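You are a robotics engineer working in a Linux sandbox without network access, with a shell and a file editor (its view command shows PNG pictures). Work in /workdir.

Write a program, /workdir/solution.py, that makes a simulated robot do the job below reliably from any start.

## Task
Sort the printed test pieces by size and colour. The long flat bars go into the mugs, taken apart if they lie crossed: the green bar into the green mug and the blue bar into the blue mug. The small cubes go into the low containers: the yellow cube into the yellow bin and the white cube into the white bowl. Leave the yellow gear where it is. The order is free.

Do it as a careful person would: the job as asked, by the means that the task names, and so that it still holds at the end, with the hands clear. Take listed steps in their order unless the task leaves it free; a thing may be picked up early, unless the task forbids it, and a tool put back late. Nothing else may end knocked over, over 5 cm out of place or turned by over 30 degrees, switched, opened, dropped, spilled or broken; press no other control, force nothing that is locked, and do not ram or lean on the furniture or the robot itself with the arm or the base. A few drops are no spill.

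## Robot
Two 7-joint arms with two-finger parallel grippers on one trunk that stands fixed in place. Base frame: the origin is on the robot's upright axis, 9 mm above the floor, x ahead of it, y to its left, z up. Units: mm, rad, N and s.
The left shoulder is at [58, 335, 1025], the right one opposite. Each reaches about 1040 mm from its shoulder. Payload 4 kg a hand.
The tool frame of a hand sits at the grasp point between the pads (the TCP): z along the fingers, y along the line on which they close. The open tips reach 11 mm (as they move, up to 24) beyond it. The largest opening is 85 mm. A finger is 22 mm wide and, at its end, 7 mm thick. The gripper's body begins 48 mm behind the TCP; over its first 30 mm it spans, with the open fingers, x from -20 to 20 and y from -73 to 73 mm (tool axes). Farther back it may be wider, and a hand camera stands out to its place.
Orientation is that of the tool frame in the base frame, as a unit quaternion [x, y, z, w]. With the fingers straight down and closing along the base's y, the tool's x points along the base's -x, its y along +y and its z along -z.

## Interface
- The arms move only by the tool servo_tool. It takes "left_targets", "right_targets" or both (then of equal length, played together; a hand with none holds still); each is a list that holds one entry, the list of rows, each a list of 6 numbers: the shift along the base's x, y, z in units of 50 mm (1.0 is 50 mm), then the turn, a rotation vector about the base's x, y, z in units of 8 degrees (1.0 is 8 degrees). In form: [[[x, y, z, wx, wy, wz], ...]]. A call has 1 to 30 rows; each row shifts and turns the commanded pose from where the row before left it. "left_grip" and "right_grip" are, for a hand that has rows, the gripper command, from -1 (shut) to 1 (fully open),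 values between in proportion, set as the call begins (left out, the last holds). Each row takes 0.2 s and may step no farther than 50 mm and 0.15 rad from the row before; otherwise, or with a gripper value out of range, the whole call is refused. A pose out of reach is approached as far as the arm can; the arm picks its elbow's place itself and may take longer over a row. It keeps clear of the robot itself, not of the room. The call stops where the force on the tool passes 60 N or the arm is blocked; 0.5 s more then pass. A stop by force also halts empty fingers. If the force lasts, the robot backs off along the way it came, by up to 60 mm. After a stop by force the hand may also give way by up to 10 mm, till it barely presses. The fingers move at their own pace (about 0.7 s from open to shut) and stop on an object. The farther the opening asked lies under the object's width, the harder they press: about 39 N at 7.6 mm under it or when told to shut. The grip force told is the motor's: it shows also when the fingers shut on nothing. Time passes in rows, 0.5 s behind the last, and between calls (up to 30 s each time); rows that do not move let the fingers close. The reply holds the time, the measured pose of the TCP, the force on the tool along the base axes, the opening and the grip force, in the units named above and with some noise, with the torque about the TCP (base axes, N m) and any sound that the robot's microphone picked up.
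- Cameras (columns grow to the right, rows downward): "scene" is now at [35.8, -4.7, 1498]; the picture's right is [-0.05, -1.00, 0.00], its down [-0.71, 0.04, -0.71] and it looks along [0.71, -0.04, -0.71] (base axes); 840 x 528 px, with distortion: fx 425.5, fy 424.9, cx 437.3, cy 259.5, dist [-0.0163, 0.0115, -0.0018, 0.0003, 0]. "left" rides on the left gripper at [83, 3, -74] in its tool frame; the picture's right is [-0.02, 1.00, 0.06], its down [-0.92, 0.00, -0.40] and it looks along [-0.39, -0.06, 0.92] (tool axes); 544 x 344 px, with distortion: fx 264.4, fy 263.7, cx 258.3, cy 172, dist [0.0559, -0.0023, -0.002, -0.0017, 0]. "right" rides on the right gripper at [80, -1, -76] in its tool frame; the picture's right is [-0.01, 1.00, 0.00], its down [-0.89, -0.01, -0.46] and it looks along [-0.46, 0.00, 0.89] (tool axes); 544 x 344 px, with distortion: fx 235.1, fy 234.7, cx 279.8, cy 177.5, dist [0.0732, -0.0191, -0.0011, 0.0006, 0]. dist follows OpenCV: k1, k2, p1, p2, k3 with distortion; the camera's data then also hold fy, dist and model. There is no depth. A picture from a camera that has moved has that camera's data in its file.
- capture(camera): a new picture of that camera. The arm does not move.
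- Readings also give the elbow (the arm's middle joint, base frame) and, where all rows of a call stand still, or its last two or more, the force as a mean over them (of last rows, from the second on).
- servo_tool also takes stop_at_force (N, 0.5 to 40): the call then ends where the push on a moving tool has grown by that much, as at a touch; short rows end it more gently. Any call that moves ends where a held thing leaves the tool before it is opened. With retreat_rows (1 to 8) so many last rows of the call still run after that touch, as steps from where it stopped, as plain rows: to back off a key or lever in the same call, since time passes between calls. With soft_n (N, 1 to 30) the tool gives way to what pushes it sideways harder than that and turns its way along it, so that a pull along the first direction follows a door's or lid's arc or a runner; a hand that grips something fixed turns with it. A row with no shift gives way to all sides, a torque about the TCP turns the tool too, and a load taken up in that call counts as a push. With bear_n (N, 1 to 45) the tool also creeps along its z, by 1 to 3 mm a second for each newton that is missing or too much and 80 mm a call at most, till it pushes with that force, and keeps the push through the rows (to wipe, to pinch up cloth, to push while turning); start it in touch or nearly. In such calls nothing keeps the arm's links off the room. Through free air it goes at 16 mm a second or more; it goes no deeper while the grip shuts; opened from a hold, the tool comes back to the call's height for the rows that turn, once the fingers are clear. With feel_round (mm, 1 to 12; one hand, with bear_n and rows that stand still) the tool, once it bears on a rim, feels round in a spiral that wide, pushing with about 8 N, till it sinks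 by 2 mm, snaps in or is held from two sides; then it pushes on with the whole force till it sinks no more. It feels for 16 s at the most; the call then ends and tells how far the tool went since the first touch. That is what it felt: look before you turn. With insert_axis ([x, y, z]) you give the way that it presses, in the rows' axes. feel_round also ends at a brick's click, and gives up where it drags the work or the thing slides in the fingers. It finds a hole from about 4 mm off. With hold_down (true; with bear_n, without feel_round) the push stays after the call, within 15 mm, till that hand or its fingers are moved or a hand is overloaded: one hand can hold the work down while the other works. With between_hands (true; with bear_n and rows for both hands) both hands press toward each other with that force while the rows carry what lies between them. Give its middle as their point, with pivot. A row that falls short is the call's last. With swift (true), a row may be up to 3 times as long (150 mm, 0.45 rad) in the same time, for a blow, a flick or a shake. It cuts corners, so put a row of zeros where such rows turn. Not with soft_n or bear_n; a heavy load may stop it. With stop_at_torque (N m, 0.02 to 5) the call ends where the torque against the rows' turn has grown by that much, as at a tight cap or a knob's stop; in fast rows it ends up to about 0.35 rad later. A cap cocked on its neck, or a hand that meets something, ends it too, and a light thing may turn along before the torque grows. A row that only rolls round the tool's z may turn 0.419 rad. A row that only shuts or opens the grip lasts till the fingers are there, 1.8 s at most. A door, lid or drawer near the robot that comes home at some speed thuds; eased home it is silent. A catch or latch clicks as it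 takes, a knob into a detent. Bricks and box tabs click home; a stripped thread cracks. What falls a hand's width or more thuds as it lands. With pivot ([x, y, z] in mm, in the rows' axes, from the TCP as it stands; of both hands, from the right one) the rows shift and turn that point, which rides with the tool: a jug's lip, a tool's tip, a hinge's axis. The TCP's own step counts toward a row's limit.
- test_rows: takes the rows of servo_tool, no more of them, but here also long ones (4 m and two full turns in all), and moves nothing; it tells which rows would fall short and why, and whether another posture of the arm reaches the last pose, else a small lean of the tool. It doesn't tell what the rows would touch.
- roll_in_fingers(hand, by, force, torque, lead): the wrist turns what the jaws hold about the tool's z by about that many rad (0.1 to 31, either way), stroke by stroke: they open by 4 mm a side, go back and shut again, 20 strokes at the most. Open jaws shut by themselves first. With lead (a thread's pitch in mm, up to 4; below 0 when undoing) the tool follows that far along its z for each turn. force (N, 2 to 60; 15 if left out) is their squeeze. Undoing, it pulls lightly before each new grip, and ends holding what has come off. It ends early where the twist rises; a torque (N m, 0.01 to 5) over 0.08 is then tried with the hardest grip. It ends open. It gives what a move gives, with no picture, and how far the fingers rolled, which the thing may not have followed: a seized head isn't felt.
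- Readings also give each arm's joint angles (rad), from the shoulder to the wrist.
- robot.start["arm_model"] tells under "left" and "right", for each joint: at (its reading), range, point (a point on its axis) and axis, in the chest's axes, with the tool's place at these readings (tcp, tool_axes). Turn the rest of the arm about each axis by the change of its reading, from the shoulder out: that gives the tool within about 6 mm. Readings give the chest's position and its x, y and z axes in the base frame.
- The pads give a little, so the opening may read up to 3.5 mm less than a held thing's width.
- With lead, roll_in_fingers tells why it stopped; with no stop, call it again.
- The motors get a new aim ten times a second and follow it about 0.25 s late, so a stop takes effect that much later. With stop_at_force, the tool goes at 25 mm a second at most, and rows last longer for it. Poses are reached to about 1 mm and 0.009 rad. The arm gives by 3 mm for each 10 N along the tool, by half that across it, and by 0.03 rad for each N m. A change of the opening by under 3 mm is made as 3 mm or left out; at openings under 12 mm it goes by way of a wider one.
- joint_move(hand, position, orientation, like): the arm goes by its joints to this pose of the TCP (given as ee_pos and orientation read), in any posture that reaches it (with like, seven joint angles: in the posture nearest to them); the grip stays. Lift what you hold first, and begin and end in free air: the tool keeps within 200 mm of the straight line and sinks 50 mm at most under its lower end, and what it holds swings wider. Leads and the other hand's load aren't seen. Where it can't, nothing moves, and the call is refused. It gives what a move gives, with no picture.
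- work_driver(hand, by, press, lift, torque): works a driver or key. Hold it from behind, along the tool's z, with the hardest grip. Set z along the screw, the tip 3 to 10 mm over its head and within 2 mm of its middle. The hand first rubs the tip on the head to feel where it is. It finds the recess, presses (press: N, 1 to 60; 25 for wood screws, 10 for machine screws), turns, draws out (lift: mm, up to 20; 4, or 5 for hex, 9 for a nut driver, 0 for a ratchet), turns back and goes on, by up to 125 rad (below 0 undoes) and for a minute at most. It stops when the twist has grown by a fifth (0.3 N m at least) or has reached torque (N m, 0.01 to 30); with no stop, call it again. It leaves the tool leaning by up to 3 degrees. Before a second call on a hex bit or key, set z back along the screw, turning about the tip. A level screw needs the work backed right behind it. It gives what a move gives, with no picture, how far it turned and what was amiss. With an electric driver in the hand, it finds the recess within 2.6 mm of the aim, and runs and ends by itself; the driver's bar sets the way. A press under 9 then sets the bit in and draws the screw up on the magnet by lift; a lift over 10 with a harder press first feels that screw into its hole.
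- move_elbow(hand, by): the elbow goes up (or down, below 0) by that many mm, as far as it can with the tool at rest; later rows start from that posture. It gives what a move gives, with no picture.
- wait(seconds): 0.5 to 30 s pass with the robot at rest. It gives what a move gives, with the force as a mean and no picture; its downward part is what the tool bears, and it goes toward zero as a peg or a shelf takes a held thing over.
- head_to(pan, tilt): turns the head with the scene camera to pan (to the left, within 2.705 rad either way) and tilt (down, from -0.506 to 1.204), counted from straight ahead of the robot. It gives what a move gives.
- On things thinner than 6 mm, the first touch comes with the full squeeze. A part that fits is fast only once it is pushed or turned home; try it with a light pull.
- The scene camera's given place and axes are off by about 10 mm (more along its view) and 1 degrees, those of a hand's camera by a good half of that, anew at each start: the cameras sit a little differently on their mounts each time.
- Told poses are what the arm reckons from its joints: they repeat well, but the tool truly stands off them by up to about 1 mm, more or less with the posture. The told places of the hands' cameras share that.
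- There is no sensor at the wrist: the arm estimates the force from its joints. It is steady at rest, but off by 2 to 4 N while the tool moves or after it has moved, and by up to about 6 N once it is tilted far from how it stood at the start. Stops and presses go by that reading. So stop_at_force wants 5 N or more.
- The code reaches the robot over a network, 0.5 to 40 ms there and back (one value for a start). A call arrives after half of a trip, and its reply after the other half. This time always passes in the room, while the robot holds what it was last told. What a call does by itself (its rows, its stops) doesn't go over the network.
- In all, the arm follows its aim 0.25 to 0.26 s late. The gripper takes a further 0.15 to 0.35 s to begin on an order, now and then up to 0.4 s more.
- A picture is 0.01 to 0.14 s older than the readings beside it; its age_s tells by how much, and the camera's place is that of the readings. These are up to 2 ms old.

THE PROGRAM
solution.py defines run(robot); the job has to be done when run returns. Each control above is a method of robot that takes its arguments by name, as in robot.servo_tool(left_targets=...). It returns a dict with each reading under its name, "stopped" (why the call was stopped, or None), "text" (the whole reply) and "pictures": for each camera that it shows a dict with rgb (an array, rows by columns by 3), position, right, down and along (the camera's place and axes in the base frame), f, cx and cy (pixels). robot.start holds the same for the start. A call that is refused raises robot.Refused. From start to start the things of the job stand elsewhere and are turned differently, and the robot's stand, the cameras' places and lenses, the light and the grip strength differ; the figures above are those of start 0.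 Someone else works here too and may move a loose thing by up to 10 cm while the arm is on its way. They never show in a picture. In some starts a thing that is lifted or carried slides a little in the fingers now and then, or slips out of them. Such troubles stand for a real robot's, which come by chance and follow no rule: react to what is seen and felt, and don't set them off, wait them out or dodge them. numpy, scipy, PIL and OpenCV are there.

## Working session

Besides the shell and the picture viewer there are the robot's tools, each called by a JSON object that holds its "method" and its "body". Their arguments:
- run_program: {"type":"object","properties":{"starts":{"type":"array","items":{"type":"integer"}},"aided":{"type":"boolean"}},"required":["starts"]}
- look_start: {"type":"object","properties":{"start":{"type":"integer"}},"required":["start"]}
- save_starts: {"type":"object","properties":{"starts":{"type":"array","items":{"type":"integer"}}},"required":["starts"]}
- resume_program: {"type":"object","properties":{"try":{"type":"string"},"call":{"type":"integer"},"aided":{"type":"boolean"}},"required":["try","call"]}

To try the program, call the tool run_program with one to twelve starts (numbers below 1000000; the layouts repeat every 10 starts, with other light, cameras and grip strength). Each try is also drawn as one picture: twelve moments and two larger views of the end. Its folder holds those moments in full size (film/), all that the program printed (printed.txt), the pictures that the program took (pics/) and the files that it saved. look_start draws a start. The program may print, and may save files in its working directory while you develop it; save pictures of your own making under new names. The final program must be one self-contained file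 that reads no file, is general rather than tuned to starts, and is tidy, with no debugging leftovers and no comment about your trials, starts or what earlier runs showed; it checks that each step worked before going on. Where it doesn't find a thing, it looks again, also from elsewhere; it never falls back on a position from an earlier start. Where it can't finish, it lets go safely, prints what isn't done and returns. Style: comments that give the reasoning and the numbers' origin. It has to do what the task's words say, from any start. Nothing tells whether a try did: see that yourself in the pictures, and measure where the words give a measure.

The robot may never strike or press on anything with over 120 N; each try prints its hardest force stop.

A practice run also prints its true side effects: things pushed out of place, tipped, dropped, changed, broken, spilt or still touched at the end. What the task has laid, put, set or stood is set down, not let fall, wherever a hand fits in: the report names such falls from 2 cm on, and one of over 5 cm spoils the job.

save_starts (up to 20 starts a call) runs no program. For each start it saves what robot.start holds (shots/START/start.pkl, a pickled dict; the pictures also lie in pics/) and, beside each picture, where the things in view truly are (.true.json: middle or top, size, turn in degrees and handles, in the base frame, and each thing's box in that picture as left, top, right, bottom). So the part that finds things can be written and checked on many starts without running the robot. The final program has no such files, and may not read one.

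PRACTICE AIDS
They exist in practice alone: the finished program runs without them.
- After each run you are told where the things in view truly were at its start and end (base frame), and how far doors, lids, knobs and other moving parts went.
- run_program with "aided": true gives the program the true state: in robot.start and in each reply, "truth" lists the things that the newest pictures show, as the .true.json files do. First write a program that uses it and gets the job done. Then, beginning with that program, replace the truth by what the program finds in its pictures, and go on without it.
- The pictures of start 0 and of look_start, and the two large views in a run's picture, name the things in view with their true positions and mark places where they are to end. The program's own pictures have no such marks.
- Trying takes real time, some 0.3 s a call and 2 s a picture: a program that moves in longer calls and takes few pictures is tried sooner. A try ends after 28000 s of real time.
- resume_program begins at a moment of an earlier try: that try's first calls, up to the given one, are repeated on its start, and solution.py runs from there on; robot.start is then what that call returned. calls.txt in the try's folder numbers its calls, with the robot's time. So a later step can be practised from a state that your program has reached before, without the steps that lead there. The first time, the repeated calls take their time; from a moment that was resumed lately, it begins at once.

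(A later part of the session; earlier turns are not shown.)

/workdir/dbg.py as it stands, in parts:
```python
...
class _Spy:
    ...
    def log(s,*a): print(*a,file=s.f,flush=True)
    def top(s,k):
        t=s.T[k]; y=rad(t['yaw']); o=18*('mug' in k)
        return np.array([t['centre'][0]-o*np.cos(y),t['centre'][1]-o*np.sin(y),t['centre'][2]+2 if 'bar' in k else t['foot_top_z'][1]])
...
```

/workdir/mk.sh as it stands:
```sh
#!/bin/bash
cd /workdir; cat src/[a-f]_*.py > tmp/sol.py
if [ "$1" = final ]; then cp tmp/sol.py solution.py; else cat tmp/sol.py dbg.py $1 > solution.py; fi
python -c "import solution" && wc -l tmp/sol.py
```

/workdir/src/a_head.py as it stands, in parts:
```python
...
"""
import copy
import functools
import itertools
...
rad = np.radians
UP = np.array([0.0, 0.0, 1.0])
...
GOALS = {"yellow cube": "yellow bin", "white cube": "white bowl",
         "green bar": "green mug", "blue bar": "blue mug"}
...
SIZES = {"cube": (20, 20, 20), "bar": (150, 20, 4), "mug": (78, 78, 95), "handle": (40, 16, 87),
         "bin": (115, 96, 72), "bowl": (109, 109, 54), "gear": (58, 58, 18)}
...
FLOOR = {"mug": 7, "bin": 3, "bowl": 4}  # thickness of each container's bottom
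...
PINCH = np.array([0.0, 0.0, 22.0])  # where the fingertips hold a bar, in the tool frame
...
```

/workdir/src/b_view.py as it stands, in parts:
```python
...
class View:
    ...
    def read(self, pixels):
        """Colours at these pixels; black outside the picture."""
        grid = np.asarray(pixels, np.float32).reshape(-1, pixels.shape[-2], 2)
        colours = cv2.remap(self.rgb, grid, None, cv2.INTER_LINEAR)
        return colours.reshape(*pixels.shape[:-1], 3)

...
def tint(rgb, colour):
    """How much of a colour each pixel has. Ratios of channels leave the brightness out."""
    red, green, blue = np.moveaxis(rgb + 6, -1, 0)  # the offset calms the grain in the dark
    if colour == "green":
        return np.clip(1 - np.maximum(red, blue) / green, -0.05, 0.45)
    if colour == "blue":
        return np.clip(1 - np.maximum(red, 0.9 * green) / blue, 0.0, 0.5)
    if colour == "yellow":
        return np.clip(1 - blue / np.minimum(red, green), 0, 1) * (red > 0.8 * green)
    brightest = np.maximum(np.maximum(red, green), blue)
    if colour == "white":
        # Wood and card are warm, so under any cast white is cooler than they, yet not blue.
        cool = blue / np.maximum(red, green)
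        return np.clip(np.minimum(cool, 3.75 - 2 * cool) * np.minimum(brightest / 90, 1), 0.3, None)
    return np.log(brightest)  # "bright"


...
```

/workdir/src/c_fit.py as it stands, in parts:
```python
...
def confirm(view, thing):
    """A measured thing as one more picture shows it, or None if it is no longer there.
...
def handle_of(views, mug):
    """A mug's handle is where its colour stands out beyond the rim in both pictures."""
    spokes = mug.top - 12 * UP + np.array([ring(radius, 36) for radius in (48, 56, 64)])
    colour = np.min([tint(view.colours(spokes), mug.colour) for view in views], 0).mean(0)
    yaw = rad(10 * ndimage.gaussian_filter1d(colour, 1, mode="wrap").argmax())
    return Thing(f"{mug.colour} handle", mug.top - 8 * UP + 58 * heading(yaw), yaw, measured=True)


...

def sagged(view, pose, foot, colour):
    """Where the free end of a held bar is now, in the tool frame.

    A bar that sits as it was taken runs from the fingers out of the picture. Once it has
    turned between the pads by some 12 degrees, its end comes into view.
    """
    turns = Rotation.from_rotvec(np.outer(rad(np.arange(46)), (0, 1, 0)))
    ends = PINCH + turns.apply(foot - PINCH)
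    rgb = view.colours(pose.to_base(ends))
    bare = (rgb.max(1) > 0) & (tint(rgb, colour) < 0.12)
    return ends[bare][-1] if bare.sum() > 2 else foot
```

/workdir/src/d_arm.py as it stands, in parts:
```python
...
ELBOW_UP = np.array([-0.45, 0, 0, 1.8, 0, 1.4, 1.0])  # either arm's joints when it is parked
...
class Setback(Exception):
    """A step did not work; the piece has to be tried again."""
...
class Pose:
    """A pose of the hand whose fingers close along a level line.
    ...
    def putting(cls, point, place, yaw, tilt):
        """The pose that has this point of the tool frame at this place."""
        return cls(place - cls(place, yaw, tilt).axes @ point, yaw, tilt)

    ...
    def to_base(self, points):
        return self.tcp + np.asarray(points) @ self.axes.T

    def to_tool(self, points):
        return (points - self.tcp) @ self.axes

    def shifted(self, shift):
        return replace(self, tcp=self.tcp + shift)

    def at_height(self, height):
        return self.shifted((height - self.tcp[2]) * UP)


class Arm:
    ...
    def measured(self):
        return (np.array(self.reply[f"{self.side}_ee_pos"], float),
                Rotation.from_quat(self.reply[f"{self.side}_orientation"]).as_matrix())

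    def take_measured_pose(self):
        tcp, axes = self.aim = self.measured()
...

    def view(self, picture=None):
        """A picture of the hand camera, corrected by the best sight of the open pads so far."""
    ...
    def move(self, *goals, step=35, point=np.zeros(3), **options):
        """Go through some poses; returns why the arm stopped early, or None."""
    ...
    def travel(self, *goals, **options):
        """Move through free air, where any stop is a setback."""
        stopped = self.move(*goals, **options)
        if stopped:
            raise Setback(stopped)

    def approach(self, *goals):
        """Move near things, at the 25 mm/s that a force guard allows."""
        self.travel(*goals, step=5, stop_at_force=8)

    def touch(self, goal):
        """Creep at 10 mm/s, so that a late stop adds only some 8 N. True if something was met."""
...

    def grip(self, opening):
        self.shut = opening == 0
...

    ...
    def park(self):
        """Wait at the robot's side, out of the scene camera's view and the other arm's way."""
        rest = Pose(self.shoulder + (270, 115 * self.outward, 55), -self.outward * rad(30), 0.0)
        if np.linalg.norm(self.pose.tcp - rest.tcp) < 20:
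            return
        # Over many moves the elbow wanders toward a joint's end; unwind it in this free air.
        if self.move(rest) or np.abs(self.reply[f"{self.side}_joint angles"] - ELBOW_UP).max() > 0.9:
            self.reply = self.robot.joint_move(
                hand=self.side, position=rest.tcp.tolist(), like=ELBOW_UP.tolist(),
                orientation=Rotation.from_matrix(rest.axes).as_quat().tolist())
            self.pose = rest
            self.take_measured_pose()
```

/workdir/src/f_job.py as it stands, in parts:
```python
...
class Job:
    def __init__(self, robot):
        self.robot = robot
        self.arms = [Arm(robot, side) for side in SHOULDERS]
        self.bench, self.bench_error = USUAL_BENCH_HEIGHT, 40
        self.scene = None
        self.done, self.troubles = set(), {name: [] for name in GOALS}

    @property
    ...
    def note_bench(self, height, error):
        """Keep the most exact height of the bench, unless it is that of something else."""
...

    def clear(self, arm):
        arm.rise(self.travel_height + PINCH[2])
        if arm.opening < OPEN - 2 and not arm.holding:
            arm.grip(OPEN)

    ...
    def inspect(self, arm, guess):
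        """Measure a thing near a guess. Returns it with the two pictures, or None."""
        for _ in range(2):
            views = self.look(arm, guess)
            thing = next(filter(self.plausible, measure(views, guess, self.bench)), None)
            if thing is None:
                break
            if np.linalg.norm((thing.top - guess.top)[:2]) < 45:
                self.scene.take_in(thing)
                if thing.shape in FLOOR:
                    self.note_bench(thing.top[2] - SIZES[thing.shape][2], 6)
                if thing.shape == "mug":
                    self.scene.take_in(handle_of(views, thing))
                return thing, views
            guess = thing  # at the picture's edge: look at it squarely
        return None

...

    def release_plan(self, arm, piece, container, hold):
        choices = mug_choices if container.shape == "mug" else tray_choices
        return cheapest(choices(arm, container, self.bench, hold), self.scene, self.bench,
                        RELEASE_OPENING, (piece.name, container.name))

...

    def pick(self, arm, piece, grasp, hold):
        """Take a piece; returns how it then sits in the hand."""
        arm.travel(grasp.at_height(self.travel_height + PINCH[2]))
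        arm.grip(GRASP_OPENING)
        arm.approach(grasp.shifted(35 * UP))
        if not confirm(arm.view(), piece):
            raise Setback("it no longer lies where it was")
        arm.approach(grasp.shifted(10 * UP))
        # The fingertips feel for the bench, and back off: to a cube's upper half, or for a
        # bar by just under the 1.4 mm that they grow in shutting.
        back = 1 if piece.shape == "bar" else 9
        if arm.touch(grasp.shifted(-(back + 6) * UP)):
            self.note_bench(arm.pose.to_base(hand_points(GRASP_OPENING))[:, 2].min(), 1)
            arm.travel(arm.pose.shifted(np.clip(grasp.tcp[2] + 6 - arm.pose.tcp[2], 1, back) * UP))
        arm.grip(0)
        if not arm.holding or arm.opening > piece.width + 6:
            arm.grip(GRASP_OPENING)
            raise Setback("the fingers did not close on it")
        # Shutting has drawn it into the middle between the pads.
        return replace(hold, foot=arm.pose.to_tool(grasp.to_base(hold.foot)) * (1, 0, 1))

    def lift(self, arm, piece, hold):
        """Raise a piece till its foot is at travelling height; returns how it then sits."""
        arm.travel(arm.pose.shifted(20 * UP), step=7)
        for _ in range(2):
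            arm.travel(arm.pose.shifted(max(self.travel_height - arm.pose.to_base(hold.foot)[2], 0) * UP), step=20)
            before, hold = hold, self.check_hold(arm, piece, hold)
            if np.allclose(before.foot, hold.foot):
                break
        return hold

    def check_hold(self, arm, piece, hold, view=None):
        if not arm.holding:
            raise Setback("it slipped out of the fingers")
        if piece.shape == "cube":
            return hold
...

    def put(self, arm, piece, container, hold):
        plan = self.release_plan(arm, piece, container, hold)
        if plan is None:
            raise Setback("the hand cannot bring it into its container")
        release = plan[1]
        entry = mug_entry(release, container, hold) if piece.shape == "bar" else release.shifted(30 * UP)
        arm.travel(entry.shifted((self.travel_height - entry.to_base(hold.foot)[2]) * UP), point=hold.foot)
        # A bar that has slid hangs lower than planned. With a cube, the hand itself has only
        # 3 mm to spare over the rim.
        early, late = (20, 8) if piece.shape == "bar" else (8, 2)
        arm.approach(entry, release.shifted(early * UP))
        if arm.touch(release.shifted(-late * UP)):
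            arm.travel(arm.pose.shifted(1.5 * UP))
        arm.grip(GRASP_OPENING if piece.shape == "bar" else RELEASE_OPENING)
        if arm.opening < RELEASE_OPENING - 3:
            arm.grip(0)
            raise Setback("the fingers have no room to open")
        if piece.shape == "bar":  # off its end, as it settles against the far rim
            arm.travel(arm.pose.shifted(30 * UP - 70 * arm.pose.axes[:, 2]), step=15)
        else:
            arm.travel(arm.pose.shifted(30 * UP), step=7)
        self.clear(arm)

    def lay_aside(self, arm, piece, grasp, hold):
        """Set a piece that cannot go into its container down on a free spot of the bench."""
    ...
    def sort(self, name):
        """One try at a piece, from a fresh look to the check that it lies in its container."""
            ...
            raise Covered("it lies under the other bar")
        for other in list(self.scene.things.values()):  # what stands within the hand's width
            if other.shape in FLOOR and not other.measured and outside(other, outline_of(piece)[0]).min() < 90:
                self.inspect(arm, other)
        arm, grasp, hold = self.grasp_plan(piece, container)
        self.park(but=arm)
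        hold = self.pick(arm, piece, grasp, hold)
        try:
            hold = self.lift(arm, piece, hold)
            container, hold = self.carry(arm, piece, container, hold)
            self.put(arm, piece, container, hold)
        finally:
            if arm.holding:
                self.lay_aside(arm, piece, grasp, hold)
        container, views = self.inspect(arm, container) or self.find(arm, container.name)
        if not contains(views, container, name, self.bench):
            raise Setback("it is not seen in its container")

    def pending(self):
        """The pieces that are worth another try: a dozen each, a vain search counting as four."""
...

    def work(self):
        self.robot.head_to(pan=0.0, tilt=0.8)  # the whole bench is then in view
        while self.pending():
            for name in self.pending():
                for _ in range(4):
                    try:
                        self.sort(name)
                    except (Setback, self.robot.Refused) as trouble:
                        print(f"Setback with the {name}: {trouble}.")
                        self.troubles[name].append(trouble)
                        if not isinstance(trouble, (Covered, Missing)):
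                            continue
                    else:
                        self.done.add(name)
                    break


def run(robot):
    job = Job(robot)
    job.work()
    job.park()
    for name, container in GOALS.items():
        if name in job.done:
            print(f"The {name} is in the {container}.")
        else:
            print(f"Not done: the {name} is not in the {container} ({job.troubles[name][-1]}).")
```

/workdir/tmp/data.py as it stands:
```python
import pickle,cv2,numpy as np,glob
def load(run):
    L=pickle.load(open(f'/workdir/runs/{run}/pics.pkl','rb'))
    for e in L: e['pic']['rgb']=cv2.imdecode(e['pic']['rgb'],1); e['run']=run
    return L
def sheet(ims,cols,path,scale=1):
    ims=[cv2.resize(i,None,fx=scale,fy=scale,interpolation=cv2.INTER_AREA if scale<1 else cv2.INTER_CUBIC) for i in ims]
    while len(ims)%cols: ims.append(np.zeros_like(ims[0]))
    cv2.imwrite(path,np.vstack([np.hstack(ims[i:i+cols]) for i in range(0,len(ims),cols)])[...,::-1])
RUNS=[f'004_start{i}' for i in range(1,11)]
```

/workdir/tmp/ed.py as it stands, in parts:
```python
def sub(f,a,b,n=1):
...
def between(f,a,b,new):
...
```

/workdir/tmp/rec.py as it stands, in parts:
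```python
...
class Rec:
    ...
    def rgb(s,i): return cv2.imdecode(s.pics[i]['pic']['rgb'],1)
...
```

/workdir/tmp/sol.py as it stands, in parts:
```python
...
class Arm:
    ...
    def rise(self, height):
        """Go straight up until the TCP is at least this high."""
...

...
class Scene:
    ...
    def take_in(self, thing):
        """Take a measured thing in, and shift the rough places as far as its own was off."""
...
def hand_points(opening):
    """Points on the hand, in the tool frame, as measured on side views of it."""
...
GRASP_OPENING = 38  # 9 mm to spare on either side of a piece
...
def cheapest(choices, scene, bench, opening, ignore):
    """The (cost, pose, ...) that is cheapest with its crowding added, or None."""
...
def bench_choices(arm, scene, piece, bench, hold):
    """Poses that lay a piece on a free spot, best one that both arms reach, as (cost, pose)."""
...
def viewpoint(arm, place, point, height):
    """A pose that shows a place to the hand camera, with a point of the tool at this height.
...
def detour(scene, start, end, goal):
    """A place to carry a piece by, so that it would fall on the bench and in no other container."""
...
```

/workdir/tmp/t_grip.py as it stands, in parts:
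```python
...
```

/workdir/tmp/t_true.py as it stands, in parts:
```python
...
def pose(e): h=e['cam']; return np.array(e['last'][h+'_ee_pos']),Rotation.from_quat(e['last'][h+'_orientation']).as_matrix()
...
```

```bash
cd /workdir && cat tmp/rec.py tmp/ed.py; sed -n 1,45p runs/008_start27/log.txt | cut -c1-240
```

```text
import pickle,cv2,numpy as np,glob,sys,os
from sol import *
from data import sheet
np.set_printoptions(precision=1,suppress=True,linewidth=200)
K=['gbar','gmug','bbar','bmug','ycube','bin','wcube','bowl','gear']
N=dict(zip(["green bar","green mug","blue bar","blue mug","yellow cube","yellow bin","white cube","white bowl","yellow gear"],K))
class Rec:
    def __init__(s,run):
        s.run=os.path.basename(run.rstrip('/')); s.pics,s.calls=pickle.load(open(f'/workdir/runs/{s.run}/rec.pkl','rb'))
    def rgb(s,i): return cv2.imdecode(s.pics[i]['pic']['rgb'],1)
    def view(s,i,o=None,a=None):
        v=View({**s.pics[i]['pic'],'rgb':s.rgb(i)}); v.id=i
        if o is not None: v.origin,v.axes=o,a
        return v
    def each(s,kind,f=lambda t,m:True):
        for n,vs,t,more in s.calls:
            t=Thing(**{k:v for k,v in t.items() if k in Thing.__dataclass_fields__})
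            if n==kind and f(t,more): yield [s.view(*v) for v in vs],t,more
    def true(s,i,name):
        T=next((p['T'] for p in s.pics[i:] if p['T']),None)
        if not T: return None
        k=N[name]; t=T[k]; y=rad(t['yaw']); o=18*('mug' in k)
        return Thing(name,np.array([t['centre'][0]-o*np.cos(y),t['centre'][1]-o*np.sin(y),t['centre'][2]+2 if 'bar' in k else t['foot_top_z'][1]]),y+(k=='bin')*np.pi/2)
def recs(*pats): return (Rec(r) for p in pats for r in sorted(glob.glob('/workdir/runs/'+p)) if os.path.exists(r+'/rec.pkl'))
def crop(v,p,half=40,sc=3,things=(),label=None):
    c=np.rint(v.project(p)).astype(int)
    M=np.array([[sc,0,sc*(half-c[0])],[0,sc,sc*(half-c[1])]],float)
    im=np.clip(cv2.warpAffine(v.rgb,M,(int(2*half*sc),)*2,flags=cv2.INTER_CUBIC),0,255).astype(np.uint8)
    for t in things:
        for u in v.project(outline_of(t)[0] if isinstance(t,Thing) else t): cv2.circle(im,tuple(np.rint((u-c+half)*sc).astype(int).tolist()),1,(255,0,0),-1)
    if label: cv2.putText(im,label,(2,12),0,0.4,(255,0,255),1)
    return im
def sub(f,a,b,n=1):
    f='/workdir/src/'+f if '/' not in f else f
    s=open(f).read(); assert a in s,(f,a); open(f,'w').write(s.replace(a,b,n))
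def between(f,a,b,new):
    f='/workdir/src/'+f
    s=open(f).read(); i=s.index(a); j=s.index(b,i+1) if b else len(s); open(f,'w').write(s[:i]+new+s[j:])
CAMERA_ERROR [ 1.  -3.8 -8.1] [-0. -0.  0.] 0.86 [0.7s]
CAMERA_ERROR [ 1.4 -3.7  4.5] [-0.   0.   0.2] 0.69 [0.6s]
   head_ r 2.5 0  [ 413.  -201.7 1119.9] [180.   0.] F [0.0, 0.0, 0.1] w 85.3 [-0.4  0.3 -1.   1.4  0.2  1.6  2.6]  
TRUE bench 743.0
===== yellow cube
   servo l 7.8 24  [ 327.   449.7 1081.2] [-30.  -0.] F [-0.7, 0.1, 0.9] w 85.3 [-0.4 -0.   0.   1.8  0.   1.4  1. ]  
      * gear [609.0, 354.0, 752.0] -89.0 0 [743.0, 761.0] in tool [292.4 -59.6 328.6]
   servo r 13.2 24  [ 328.5 -451.3 1078.6] [30.  0.] F [0.0, 0.7, 2.2] w 85.3 [-0.9 -0.  -0.4  1.8 -0.   1.4  1. ]  
  pic 0 scene
   servo r 18.0 18  [ 764.3 -178.9  919.1] [15. 26.] F [0.0, -0.4, 2.0] w 85.3 [ 0.   0.8 -0.4  1.2  0.4  0.7 -0.2]  
  pic 1 right
CAMERA_ERROR [ 1.7 -3.6  4.7] [-0.   0.   0.3] 0.78 [0.6s]
   servo r 20.2 5  [ 745.5 -110.8  919.7] [15. 26.] F [0.1, -0.2, 1.0] w 85.3 [ 0.1  0.8 -0.4  1.2  0.4  0.8 -0.3]  
  pic 2 right
CAMERA_ERROR [ 1.6 -3.9  4.8] [0.  0.  0.2] 0.78 [0.6s]
MEASURE yellow bin [ 821. -126.  822.] -> 3 yellow bin [ 805.8 -113.6  815.4] yaw 18 sl 0 120.3x98.1 sc 0.97 ERR [-0.2  0.4 -0.6] -0 [0.7s]
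NOTE_BENCH 743.4 6 -> 743.4 [0.0s]
MEASURE yellow cube [ 805.8 -113.6  815.4] -> 3 yellow cube [ 732.6 -103.7  746.6] yaw 108 sl 0 20.0x19.5 sc 0.51 ERR [147.6 -97.7 -16.4] -37 [0.6s]
CONTAINS yellow cube False [0.6s]
   servo r 24.5 9  [535.7 -81.5 913. ] [33. 26.] F [-0.1, -2.0, 1.5] w 85.3 [ 0.1  0.5 -0.4  1.9  0.4  0.4 -0.3]  
  pic 3 right
CAMERA_ERROR [-0.7 -5.9 -1.5] [ 0.  -0.   0.3] 0.52 [0.6s]
   servo r 26.6 5  [487.5  -7.2 912.6] [33. 26.] F [-0.3, -0.3, 0.4] w 85.3 [ 0.4  0.5 -0.3  1.9  0.5  0.4 -0.6]  
  pic 4 right
CAMERA_ERROR [-0.5 -6.1 -1.8] [0.  0.  0.3] 0.45 [0.5s]
MEASURE yellow cube [574.8  -2.6 770. ] -> 3 yellow cube [585.2  -5.2 761.9] yaw 56 sl 0 20.5x20.3 sc 1.00 ERR [ 0.2  0.8 -1.1] 1 [0.6s]
   servo r 30.1 9  [ 587.9 -196.6  912.8] [19. 26.] F [-1.2, -0.1, 1.5] w 85.3 [-0.1  0.5 -0.4  1.9  0.4  0.4 -0.3]  
  pic 5 right
CAMERA_ERROR [-0.4 -6.2 -1.3] [ 0.  -0.   0.2] 0.59 [0.6s]
   servo r 32.3 5  [ 564.3 -125.1  912.7] [19. 26.] F [-0.2, -0.6, 0.3] w 85.3 [ 0.2  0.5 -0.3  1.9  0.5  0.4 -0.5]  
  pic 6 right
CAMERA_ERROR [-0.5 -5.7 -1.4] [ 0.  -0.   0.1] 0.56 [0.6s]
MEASURE white bowl [ 642.2 -137.2  804. ] -> 1 white bowl [ 643.6 -135.3  796.5] yaw -0 sl -0 112.3x112.2 sc 0.92 ERR [-0.4  0.7  0.5] 5 [0.2s]
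NOTE_BENCH 742.5 6 -> 742.5 [0.0s]
CHEAPEST 1.8 [585.2  -5.2 775.3] 56 0 [0.0s]
CHEAPEST 13.5 [ 823.8 -122.1  786. ] -49 36 [0.7s]
CHEAPEST 1.8 [585.2  -5.2 775.3] 56 0 [0.0s]
CHEAPEST 5.1 [ 819.8 -124.4  779.9] -38 26 [0.7s]
GRASP_PLAN right scene bin[-0.  0.] bowl[-0.  1.] gmug[17.  1.] bmug[22.  0.] gear[ 2. -3.] ycube[0. 1.] wcube[2. 1.] gbar[10.  2.] bbar[8. 1.] [1.4s]
   servo r 36.6 8  [585.4  -6.5 913.8] [56. -0.] F [-1.5, -1.2, 0.3] w 85.3 [ 0.3  0.9 -0.5  1.   0.4  1.4  0.2]  
   servo r 38.0 1 {'right_grip': -0.1} [585.4  -6.1 914.3] [56. -0.] F [-1.6, -1.6, -0.3] w 38.2 [ 0.3  0.9 -0.5  1.   0.4  1.4  0.2]  
   servo r 42.7 21 {'stop_at_force': 8} [585.9  -6.1 809.4] [56. -0.] F [-1.2, -1.3, 2.8] w 38.2 [ 0.3  1.  -0.5  1.1  0.5  1.1  0.1]  
  pic 7 right
CONFIRM None [0.0s]
PRINT Setback with the yellow cube: it no longer lies where it was.
```

```bash
cd /workdir/tmp && cat > v1.py <<'E'
from rec import *
r=Rec('008_start21')
ims=[r.rgb(i) for i in (35,36,37,38)]
r2=Rec('008_start27')
ims+=[r2.rgb(7),r2.rgb(4)]
im=np.vstack([np.hstack(ims[i:i+2]) for i in (0,2,4)])
cv2.imwrite('/workdir/tmp/o.png',im[...,::-1])
E
python v1.py; grep -c SAGGED ../runs/00[5-8]*/log.txt | grep -v ":0"
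```

```text
../runs/008_start21/log.txt:3
```

View /workdir/tmp/o.png

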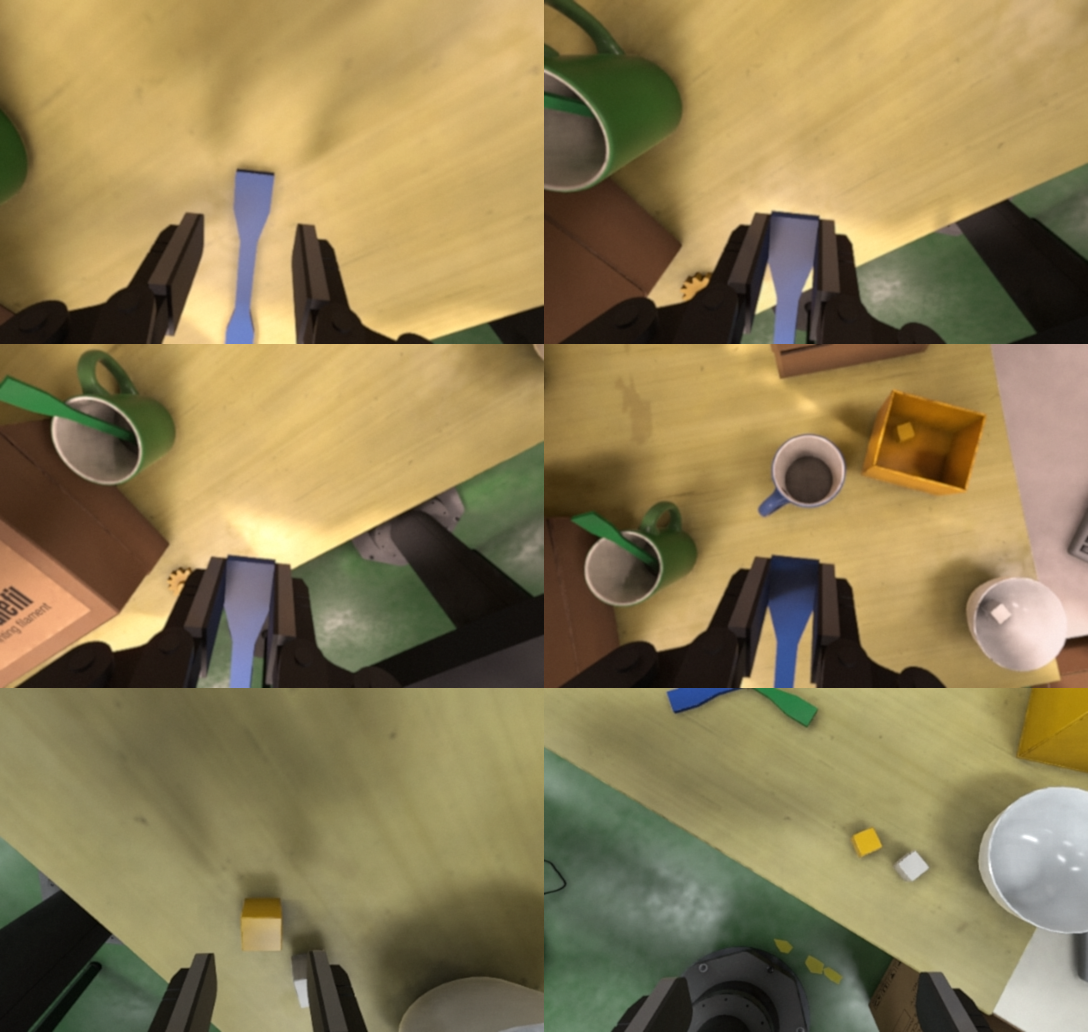

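```bash
cd /workdir/tmp && cat > t_sag.py <<'E'
import re,glob,numpy as np
for f in sorted(glob.glob('/workdir/runs/*/log.txt')):
    w=None; first=None; out=[]; cur=[]
    for l in open(f):
        m=re.search(r' w ([\d.]+)',l)
        if l.startswith('   servo') and m:
            w=float(m.group(1))
            if not 15<w<24 and cur:
                a=np.array([c[1] for c in cur]); d=a-a[0]; i=np.linalg.norm(d,axis=1).argmax()
                if np.linalg.norm(d[i])>3: out.append((cur[0][0],a[0].tolist(),np.round(d[i],1).tolist(),int(i),len(a)))
                cur=[]
        m=re.search(r'\* (\w+) .*in tool \[(.*)\]',l)
        if m and w and 15<w<24 and m.group(1) in('gbar','bbar','ycube','wcube'):
            if not cur or cur[0][0]==m.group(1): cur.append((m.group(1),np.array(m.group(2).split(),float)))
    if out: print(f.split('/')[3],out)
E
python t_sag.py; ls ../runs | wc -l; ls ../runs | tr '\n' ' '
```

```text
006_start0 [('ycube', [0.2, 0.2, 18.0], [-1.1, -0.4, 4.5], 4, 6)]
007_start11 [('gbar', [-64.4, -0.2, 18.5], [-1.9, 0.5, 2.6], 5, 8), ('bbar', [-64.8, -0.2, 22.6], [0.6, -0.2, 3.1], 1, 8)]
007_start13 [('wcube', [-0.3, -0.2, 22.2], [-0.5, 0.7, 2.9], 5, 7), ('gbar', [-66.6, -0.1, 17.8], [0.4, 0.0, 6.1], 3, 7)]
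007_start14 [('ycube', [-1.3, 0.1, 21.6], [-2.3, -0.6, 3.5], 4, 6)]
007_start17 [('ycube', [-1.8, 0.0, 20.9], [-0.9, -0.3, 4.3], 5, 6), ('gbar', [-64.8, 0.0, 19.4], [-1.3, -0.1, 3.0], 4, 6)]
007_start18 [('bbar', [-62.4, 0.0, 21.0], [-1.2, -0.5, 5.2], 4, 5)]
008_start14 [('wcube', [0.0, -0.9, 24.0], [-0.5, 0.5, 4.5], 4, 6)]
008_start18 [('ycube', [-1.0, 0.0, 20.7], [0.4, -1.0, 8.0], 3, 6), ('wcube', [-1.9, -0.3, 13.8], [-1.0, -0.9, 3.3], 3, 6), ('gbar', [-63.8, 0.5, 20.4], [2.8, -1.4, 0.7], 5, 6)]
008_start21 [('gbar', [-61.2, 1.6, 40.5], [1.8, -0.5, 2.6], 4, 7), ('bbar', [-65.3, -0.1, 20.3], [5.1, -0.4, -15.3], 6, 7)]
008_start25 [('gbar', [-62.9, -0.4, 14.8], [-2.6, 0.2, 4.8], 5, 7), ('bbar', [-62.2, 0.2, 13.0], [-2.2, -0.4, 2.3], 4, 7)]
008_start26 [('ycube', [-2.1, -0.4, 23.9], [-2.3, 0.8, 5.1], 7, 8), ('bbar', [-61.3, -0.7, 19.6], [-1.9, -0.2, 4.8], 6, 7)]
008_start27 [('bbar', [-60.2, -0.2, 23.5], [-2.2, 0.2, -2.1], 6, 7)]
35
002_start0 003_start0 004_start1 004_start10 004_start2 004_start3 004_start4 004_start5 004_start6 004_start7 004_start8 004_start9 006_start0 007_start11 007_start12 007_start13 007_start14 007_start15 007_start16 007_start17 007_start18 007_start19 007_start20 008_start14 008_start18 008_start21 008_start22 008_start23 008_start24 008_start25 008_start26 008_start27 008_start28 008_start29 008_start30 
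```

```bash
cd /workdir/tmp && grep -h "PRINT Setback" ../runs/00[678]*/log.txt | sort | uniq -c; grep -h "HANDLE_OF" ../runs/008*/log.txt | awk '{d=($2-$4+540)%360-180; printf "%d ", d}'; echo; grep -h "_grip': -1.0" ../runs/00[678]*/log.txt | sed 's/.* w \([0-9.-]*\) .*/\1/' | sort -n | tr '\n' ' '; echo; grep -h "^CONFIRM" ../runs/008*/log.txt | awk '{for(i=1;i<=NF;i++) if($i=="sc") print $2,$3,$(i+1)}' | sort | awk '{k=$1" "$2; a[k]=a[k]" "$3} END{for(k in a) print k,a[k]}'; grep -n '"bright"' ../src/*.py; python t_grip.py '008*' | tail -40
```

```text
      1 PRINT Setback with the blue bar: stopped in row 6 (left hand): the held thing left the tool; the commanded pose is now the measured one.
      1 PRINT Setback with the blue bar: the arm fell short.
      3 PRINT Setback with the blue bar: the blue bar was not found.
      2 PRINT Setback with the white cube: it no longer lies where it was.
      1 PRINT Setback with the white cube: stopped in row 6 (right hand): the held thing left the tool; the commanded pose is now the measured one.
     13 PRINT Setback with the yellow cube: it no longer lies where it was.
0 130 2 -128 -2 2 -2 -12 2 12 -5 4 34 -5 -5 5 -5 -3 167 0 167 0 167 -180 0 -170 -2 -92 0 90 2 -128 -3 57 4 164 -1 169 -2 168 4 104 1 104 -69 -2 2 -2 -32 2 -38 -5 75 4 154 -4 -164 3 -17 
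0.0 19.8 19.8 19.8 19.8 19.8 19.8 19.9 19.9 19.9 19.9 20.0 20.0 20.0 20.0 20.0 20.0 20.0 20.0 20.0 20.0 20.0 20.0 20.0 20.0 20.0 20.0 20.0 20.0 20.0 20.0 20.0 20.0 20.0 20.0 20.0 20.0 20.0 20.0 20.0 20.0 20.0 20.0 20.0 20.0 20.0 20.0 20.0 20.0 20.1 20.1 20.1 20.1 20.1 20.1 20.1 20.1 20.1 20.1 20.1 20.1 20.1 20.1 20.1 20.1 20.1 20.1 20.1 20.1 20.1 20.1 20.1 20.1 20.1 20.1 20.1 20.1 20.1 20.1 20.1 20.1 20.1 20.1 20.1 20.1 20.1 20.1 20.1 20.1 20.1 20.2 20.2 20.2 20.3 20.5 20.5 20.5 
yellow cube  0.76 0.77 0.79 0.88 0.90 0.91 0.94 0.95 0.97 1.00 1.00
white bowl  0.82 0.92 0.95 0.99 1.00 1.00 1.00 1.00 1.00 1.00 1.00 1.00
yellow bin  0.78 0.81 0.84 0.84 0.91 0.91 0.91 0.94 0.94 0.94 1.00
green bar  0.60 0.61 0.61 0.62 0.66 0.75 0.82 0.89 0.93 0.94 0.96 0.99
blue mug  0.88 0.90 0.92 0.92 0.93 0.93 0.94 0.94 0.94 0.94 0.96 0.96
blue bar  0.65 0.69 0.70 0.70 0.73 0.74 0.79 0.82 0.85 1.00 1.00 1.00 1.00
white cube  0.97 0.97 1.00 1.00 1.00 1.00 1.00 1.00 1.00 1.00 1.00 1.00 1.00
green mug  0.98 0.98 0.99 1.00 1.00 1.00 1.00 1.00 1.00 1.00 1.00 1.00
../src/b_view.py:96:    return np.log(brightest)  # "bright"
008_start14  green bar touch dz 0.6 1.3 [84. 15.] F [1.1, 1.0, 0.2] w 20.0 [('0', '[-59.2  -0.6   4.7]'), ('0', '[-58.8  -0.6   5.9]')]  
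008_start14  blue bar NOTOUCH dz 0.0 1.2 [-47.   2.] F [-2.8, -1.5, 8.0] w 20.0 [('0', '[-63.9   0.1  19.6]'), ('0', '[-63.7   0.   20.2]')]  
008_start18  green bar touch dz 1.1 1.7 [-97.  -2.] F [-1.0, -0.2, 0.3] w 20.1 [('0', '[-63.8   0.5  20.4]'), ('0', '[-63.8   0.7  20. ]')]  
008_start18  blue bar touch dz 1.1 1.6 [133.   1.] F [1.1, -2.1, 0.6] w 20.1 [('0', '[-62.6   0.1  20.5]'), ('0', '[-62.5  -0.1  20.8]')]  
008_start21  green bar touch dz 0.5 0.5 [-93. -13.] F [-1.7, 0.9, 0.5] w 20.1 [('0', '[-61.2   1.6  40.5]'), ('0', '[-61.3   1.8  40.4]')]  
008_start21  blue bar touch dz 0.8 1.3 [-43.   1.] F [0.4, 0.3, 1.3] w 20.1 [('0', '[-65.3  -0.1  20.3]'), ('1', '[-64.6  -0.1  20.1]')]  SAG
008_start22  green bar touch dz 0.8 1.2 [86.  0.] F [-0.2, 0.0, 1.0] w 20.0 [('0', '[-63.2  -0.6  17.7]'), ('0', '[-62.8  -0.8  18.4]')]  
008_start22  blue bar touch dz 1.1 2.9 [-43.   5.] F [-3.0, -1.4, 3.3] w 20.0 [('4', '[-62.4   0.6  18.6]'), ('4', '[-62.1  -0.1  18.8]')] SLIP [4.9] 
008_start22  blue bar touch dz 0.4 1.2 [-164.    0.] F [1.2, -0.7, 1.8] w 20.0 [('180', '[-62.6   0.5  22. ]'), ('180', '[-63.    0.2  22.3]')]  
008_start23  green bar touch dz 0.8 1.2 [-84.  -1.] F [-1.3, -0.4, 1.3] w 20.0 [('0', '[-62.2  -0.3  18.9]'), ('0', '[-62.7   0.   18.9]')]  
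008_start23  blue bar touch dz 1.1 1.5 [-34.  -0.] F [-2.6, -1.0, 1.8] w 20.0 [('0', '[-62.5  -0.7  21.9]'), ('0', '[-63.    0.   22.3]')]  
008_start24  green bar touch dz 1.1 1.5 [-96. -12.] F [-0.1, 0.1, 0.3] w 19.8 [('0', '[-63.    0.5  34.4]'), ('0', '[-62.9   0.5  34. ]')]  
008_start24  blue bar touch dz 0.7 1.6 [-46.   2.] F [0.4, 0.9, 0.9] w 19.8 [('0', '[-64.    0.4  19.5]'), ('0', '[-63.9   0.5  20.3]')]  
008_start25  green bar touch dz 1.0 1.3 [85.  4.] F [0.6, 1.5, 1.8] w 20.0 [('0', '[-62.9  -0.4  14.8]'), ('0', '[-63.7  -1.1  15.3]')]  
008_start25  blue bar touch dz 0.8 1.4 [-45.  12.] F [0.2, 0.8, 0.9] w 20.0 [('0', '[-62.2   0.2  13. ]'), ('0', '[-61.9   0.2  12.7]')]  
008_start26  green bar touch dz 1.0 1.5 [-95.   0.] F [-0.9, 0.5, 1.6] w 20.1 [('0', '[-64.6  -0.2  18.3]'), ('0', '[-65.   -0.2  18.5]')]  
008_start26  blue bar touch dz 1.4 1.4 [-45.   4.] F [0.2, 1.1, 1.8] w 20.1 [('0', '[-60.8  -0.7  19.2]'), ('0', '[-61.2  -0.4  18.8]')]  
008_start27  green bar touch dz 1.2 1.7 [-89.   0.] F [0.3, 0.9, 2.4] w 20.2 [('0', '[-64.   -0.5  18.7]'), ('0', '[-64.3  -0.5  19. ]')]  
008_start27  blue bar touch dz 0.9 1.4 [140.  -1.] F [-0.1, 1.4, 1.9] w 20.2 [('0', '[-60.8  -0.1  23.1]'), ('0', '[-60.2   0.3  23.2]')]  
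008_start28  green bar touch dz 1.0 1.5 [84. -1.] F [-0.4, -1.8, 0.6] w 20.1 [('0', '[-63.8  -0.1  18.7]'), ('0', '[-64.2   0.4  19.8]')]  
008_start28  blue bar touch dz 1.0 1.2 [-47.   6.] F [-0.4, 1.1, 1.9] w 20.1 [('0', '[-63.8   0.3  17. ]'), ('0', '[-64.1  -0.   16.8]')]  
008_start29  green bar NOTOUCH dz 0.0 1.4 [-91.   2.] F [-0.4, 1.3, 6.8] w 20.0 [('0', '[-65.6  -0.7  15.9]'), ('0', '[-65.2  -0.1  16.4]')]  
008_start29  blue bar touch dz 0.8 1.4 [-41.   9.] F [2.3, 0.2, 0.1] w 20.0 [('0', '[-64.3   0.9  14.5]'), ('0', '[-64.4   1.1  14.9]')]  
008_start30  green bar touch dz 1.1 1.6 [87.  0.] F [0.8, -0.7, 0.5] w 19.9 [('0', '[-62.2   1.3  17.1]'), ('0', '[-62.4   1.   16.9]')]  
008_start30  blue bar touch dz 0.9 1.6 [-44.   6.] F [-0.3, 0.4, 1.0] w 19.9 [('0', '[-62.5  -0.   15.7]'), ('0', '[-63.6   0.1  16.1]')]  
```

```bash
cd /workdir && grep -H "\* \(gmug\|bmug\|bin\|bowl\)" runs/00[678]*/log.txt | cut -c1-170; grep -c "joint" runs/008*/log.txt; grep -h "STOP" runs/008*/log.txt | grep -v "5.5}" | cut -c1-250
```

```text
runs/007_start12/log.txt:      * bin [887.0, -154.0, 796.0] 61.0 0 [758.0, 833.0] in tool [-38.4 -37.9   2.8]
runs/007_start12/log.txt:      * bin [884.0, -152.0, 796.0] 60.0 0 [758.0, 833.0] in tool [-36.6 -41.2   0.1]
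runs/007_start17/log.txt:      * bin [806.0, -112.0, 779.0] -71.0 0 [743.0, 816.0] in tool [-10.5   0.1  -4.4]
runs/008_start22/log.txt:      * bin [893.0, -156.0, 796.0] 58.0 0 [758.0, 834.0] in tool [-18.    2.6  -6. ]
runs/008_start14/log.txt:1
runs/008_start18/log.txt:1
runs/008_start21/log.txt:1
runs/008_start22/log.txt:0
runs/008_start23/log.txt:0
runs/008_start24/log.txt:0
runs/008_start25/log.txt:0
runs/008_start26/log.txt:0
runs/008_start27/log.txt:1
runs/008_start28/log.txt:1
runs/008_start29/log.txt:0
runs/008_start30/log.txt:0
   servo l 227.4 6  [803.3  24.7 978.3] [-25.  27.] F [-1.8, -0.4, 0.2] w 0.0 [ 0.4  1.  -0.1  0.6  0.   1.1  0.1] !!heard: thud STOP stopped in row 6 (left hand): the held thing left the tool; the commanded pose is now the 
   servo r 102.3 6  [616.   24.2 908.9] [10. -0.] F [-0.2, 0.0, 0.4] w 0.0 [ 0.5  1.  -0.3  0.7  0.2  1.4 -0.5]  STOP stopped in row 6 (right hand): the held thing left the tool; the commanded pose is now the
```

```bash
cd /workdir && for d in runs/008*; do echo -n "$(basename $d): "; awk '/=====/{printf "| %s %s: ",substr($2,1,1),$3} /^MEASURE .* mug/{m=substr($2,1,1)} /HANDLE_OF/{printf "%s%d ",m,($2-$4+540)%360-180}' $d/log.txt; echo; done
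```

```text
008_start14: | y cube: | y cube: | w cube: | g bar: g0 g130 | b bar: b2 b-128 
008_start18: | y cube: g-2 b2 | w cube: | g bar: g-2 g-12 | b bar: b2 b12 
008_start21: | y cube: b-5 | w cube: | g bar: g4 g34 | b bar: b-5 | b bar: b-5 | b bar: b5 | b bar: b-5 
008_start22: | y cube: | w cube: | g bar: g-3 g167 | b bar: b0 g167 | b bar: b0 g167 b-180 
008_start23: | y cube: | w cube: | g bar: g0 g-170 | b bar: b-2 b-92 
008_start24: | y cube: | w cube: | w cube: | g bar: g0 g90 | b bar: b2 b-128 
008_start25: | y cube: | w cube: | w cube: | w cube: | g bar: g-3 g57 | b bar: b4 b164 
008_start26: | y cube: | w cube: | g bar: g-1 g169 | b bar: b-2 b168 
008_start27: | y cube: | y cube: | y cube: | y cube: | w cube: | g bar: g4 g104 | b bar: b1 g104 b-69 | y cube: | y cube: | y cube: | y cube: | y cube: | y cube: | y cube: | y cube: 
008_start28: | y cube: g-2 b2 | w cube: | g bar: g-2 g-32 | b bar: b2 b-38 
008_start29: | y cube: | w cube: | g bar: g-5 g75 | b bar: b4 b154 
008_start30: | y cube: | w cube: | g bar: g-4 g-164 | b bar: b3 b-17 
```

```bash
cd /workdir/tmp && cp -r ../src ../src_old2 && cat > e1.py <<'E'
from ed import *
between('c_fit.py','def sagged(',None,'')
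sub('b_view.py','''    brightest = np.maximum(np.maximum(red, green), blue)
    if colour == "white":
        # Wood and card are warm, so under any cast white is cooler than they, yet not blue.
        cool = blue / np.maximum(red, green)
        return np.clip(np.minimum(cool, 3.75 - 2 * cool) * np.minimum(brightest / 90, 1), 0.3, None)
    return np.log(brightest)  # "bright"
''','''    # Wood and card are warm, so under any cast white is cooler than they, yet not blue.
    cool, brightest = blue / np.maximum(red, green), np.maximum(np.maximum(red, green), blue)
    return np.clip(np.minimum(cool, 3.75 - 2 * cool) * np.minimum(brightest / 90, 1), 0.3, None)
''')
sub('a_head.py','import copy\n','import contextlib\nimport copy\n')
sub('d_arm.py','''            self.reply = self.robot.joint_move(
                hand=self.side, position=rest.tcp.tolist(), like=ELBOW_UP.tolist(),
                orientation=Rotation.from_matrix(rest.axes).as_quat().tolist())
            self.pose = rest
            self.take_measured_pose()
''','''            with contextlib.suppress(self.robot.Refused):  # nothing has moved then
                self.reply = self.robot.joint_move(
                    hand=self.side, position=rest.tcp.tolist(), like=ELBOW_UP.tolist(),
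                    orientation=Rotation.from_matrix(rest.axes).as_quat().tolist())
                self.pose = rest
                self.take_measured_pose()
''')
sub('f_job.py','''        self.done, self.troubles = set(), {name: [] for name in GOALS}
''','''        self.done, self.troubles = [], {name: [] for name in GOALS}
        self.handles, self.unconfirmed = {}, {}
''')
sub('f_job.py','''    def clear(self, arm):''','''    def note_handle(self, mug, views):
        """Keep a handle as first seen while its mug stays, for a bar in it would pass for one."""
        place, handle = self.handles.get(mug.name, (np.inf, None))
        if np.linalg.norm(place - mug.top) > 15:
            handle = handle_of(views, mug)
            self.handles[mug.name] = mug.top, handle
        self.scene.take_in(handle)

    def clear(self, arm):''')
sub('f_job.py','self.scene.take_in(handle_of(views, thing))','self.note_handle(thing, views)')
sub('f_job.py','''    def release_plan(''','''    def recheck(self, arm, thing):
        """See from close by that nobody has moved a thing since it was measured."""
        if seen := confirm(arm.view(), thing):
            return seen
        # A sheen can hide a thing from one side. That is so if it was missed here before,
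        # and yet has been measured at the same place again.
        if np.linalg.norm(self.unconfirmed.pop(thing.name, np.inf) - thing.top[:2]) < 8:
            return thing
        self.unconfirmed[thing.name] = thing.top[:2]
        raise Setback(f"the {thing.name} is no longer seen where it was")

    def release_plan(''')
between('f_job.py','    def pick(','    def put(','''    def pick(self, arm, piece, grasp, hold):
        """Take a piece; returns how it then sits in the hand."""
        arm.travel(grasp.at_height(self.travel_height + PINCH[2]))
        arm.grip(GRASP_OPENING)
        arm.approach(grasp.shifted(35 * UP))
        self.recheck(arm, piece)
        arm.approach(grasp.shifted(10 * UP))
        # The fingertips feel for the bench, and back off: to a cube's upper half, or for a
        # bar by just under the 1.4 mm that they grow in shutting. Seen heights err by 8 mm.
        back = 1 if piece.shape == "bar" else 9
        if arm.touch(grasp.shifted(-(back + 9) * UP)):
            self.note_bench(arm.pose.to_base(hand_points(GRASP_OPENING))[:, 2].min(), 1)
            arm.travel(arm.pose.shifted(np.clip(grasp.tcp[2] + 6 - arm.pose.tcp[2], 1, back) * UP))
        arm.grip(0)
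        # A bar held by its neck, not by a tab's edges or faces, would hang otherwise than planned.
        if not arm.holding or np.abs(arm.opening - np.array(SIZES[piece.shape][1:])).min() > 4:
            arm.grip(GRASP_OPENING)
            raise Setback("the fingers did not close on it as planned")
        # Shutting has drawn it into the middle between the pads.
        return replace(hold, foot=arm.pose.to_tool(grasp.to_base(hold.foot)) * (1, 0, 1))

    def lift(self, arm, hold):
        """Raise a piece till its foot is at travelling height, at first slowly."""
        arm.travel(arm.pose.shifted(20 * UP), step=7)
        arm.travel(arm.pose.shifted(max(self.travel_height - arm.pose.to_base(hold.foot)[2], 0) * UP), step=20)

    def carry(self, arm, container, hold):
        """Bring a piece to where the hand camera sees its container."""
        lookout = viewpoint(arm, container.top, hold.foot if hold.level_tilt < rad(22) else PINCH, self.travel_height)
        middle = (hold.foot + PINCH) / 2
        via = detour(self.scene, arm.pose.to_base(middle), lookout.to_base(middle), container.name)
        halfway = Pose.putting(middle, via, (arm.pose.yaw + lookout.yaw) / 2, (arm.pose.tilt + lookout.tilt) / 2)
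        arm.travel(halfway, lookout, point=middle)

''')
sub('f_job.py','''            hold = self.lift(arm, piece, hold)
            container, hold = self.carry(arm, piece, container, hold)
            self.put(arm, piece, container, hold)
''','''            self.lift(arm, hold)
            self.carry(arm, container, hold)
            container = self.recheck(arm, container)
            self.put(arm, piece, container, hold)
''')
sub('d_arm.py','''        stopped = self.move(*goals, **options)
        if stopped:
            raise Setback(stopped)
''','''        stopped = self.move(*goals, **options)
        if self.shut and not self.holding:
            raise Setback("it slipped out of the fingers")
        if stopped:
            raise Setback(stopped)
''')
sub('d_arm.py','"""Move through free air, where any stop is a setback."""','"""Move through free air, where any stop is a setback, as is the loss of a held piece."""')
between('f_job.py','    def work(','def run(','''    def sort_pending(self):
        while self.pending():
            for name in self.pending():
                for _ in range(4):  # then the other pieces get their turn, which may make room
                    try:
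                        self.sort(name)
                    except (Setback, self.robot.Refused) as trouble:
                        print(f"Setback with the {name}: {trouble}.")
                        self.troubles[name].append(trouble)
                        if not isinstance(trouble, (Covered, Missing)):
                            continue
                    else:
                        self.done.append(name)
                    break

    def work(self):
        self.robot.head_to(pan=0.0, tilt=0.8)  # the whole bench is then in view
        self.sort_pending()
        for name in self.done[:-1]:  # see that the later work has not undone the earlier
            self.done.remove(name)
            self.sort_pending()
        self.park()


''')
between('f_job.py','def run(',None,'''def run(robot):
    job = Job(robot)
    job.work()
    for name, container in GOALS.items():
        if name in job.done:
            print(f"The {name} is in the {container}.")
        else:
            print(f"Not done: the {name} is not in the {container} ({job.troubles[name][-1]}).")
''')
E
python e1.py && cd .. && ./mk.sh && tail -5 src/c_fit.py && grep -n "def lay_aside" -A14 src/f_job.py
```

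```text
Traceback (most recent call last):
  File "<string>", line 1, in <module>
    import solution
  File "/workdir/solution.py", line 1282, in <module>
    _hook(_G,'sagged',lambda r,v,p,f,c:f'{f} -> {r}' if np.abs(r-f).max()>0 else '')
    ~~~~~^^^^^^^^^^^^^^^^^^^^^^^^^^^^^^^^^^^^^^^^^^^^^^^^^^^^^^^^^^^^^^^^^^^^^^^^^^^
  File "/workdir/solution.py", line 1266, in _hook
    f=owner[n] if isinstance(owner,dict) else getattr(owner,n)
      ~~~~~^^^
KeyError: 'sagged'
```

```bash
cd /workdir/tmp && cat > e2.py <<'E'
from ed import *
s=open('/workdir/dbg.py').read()
s=''.join(l for l in s.splitlines(True) if "'sagged'" not in l); open('/workdir/dbg.py','w').write(s)
between('f_job.py','    def lay_aside(','    def sort(','''    def lay_aside(self, arm, piece, grasp, hold):
        """Set a piece that cannot go into its container on a free spot, or else where it lay."""
        plan = cheapest(bench_choices(arm, self.scene, piece, self.bench, hold), self.scene, self.bench,
                        GRASP_OPENING, (piece.name,))
        for rest in (plan[1], grasp) if plan else (grasp,):
            arm.rise(arm.pose.tcp[2] + self.travel_height - arm.pose.to_base(hold.foot)[2])
            if not arm.move(rest.at_height(self.travel_height + PINCH[2]), point=hold.foot):
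                break
        arm.touch(arm.pose.at_height(rest.tcp[2] - 15))
        arm.grip(GRASP_OPENING)

''')
E
python e2.py && cd .. && cat > tmp/inj1.py <<'E'

_seen=set(); _cf=confirm
def confirm(v,t):
    if t.shape in FLOOR and t.name not in _seen:
        _seen.add(t.name); return None
    return _cf(v,t)
E
./mk.sh tmp/inj1.py; tail -5 src/c_fit.py | cat -A | tail -4
```

```text
1212 tmp/sol.py
    return fit_outline([view], outline, darkness, [*shift, 0, 0, 0],$
                       np.array([6, 6, 6, 0.002, 0.002, 0.01]), (4, 2, 3))$
$
$
```

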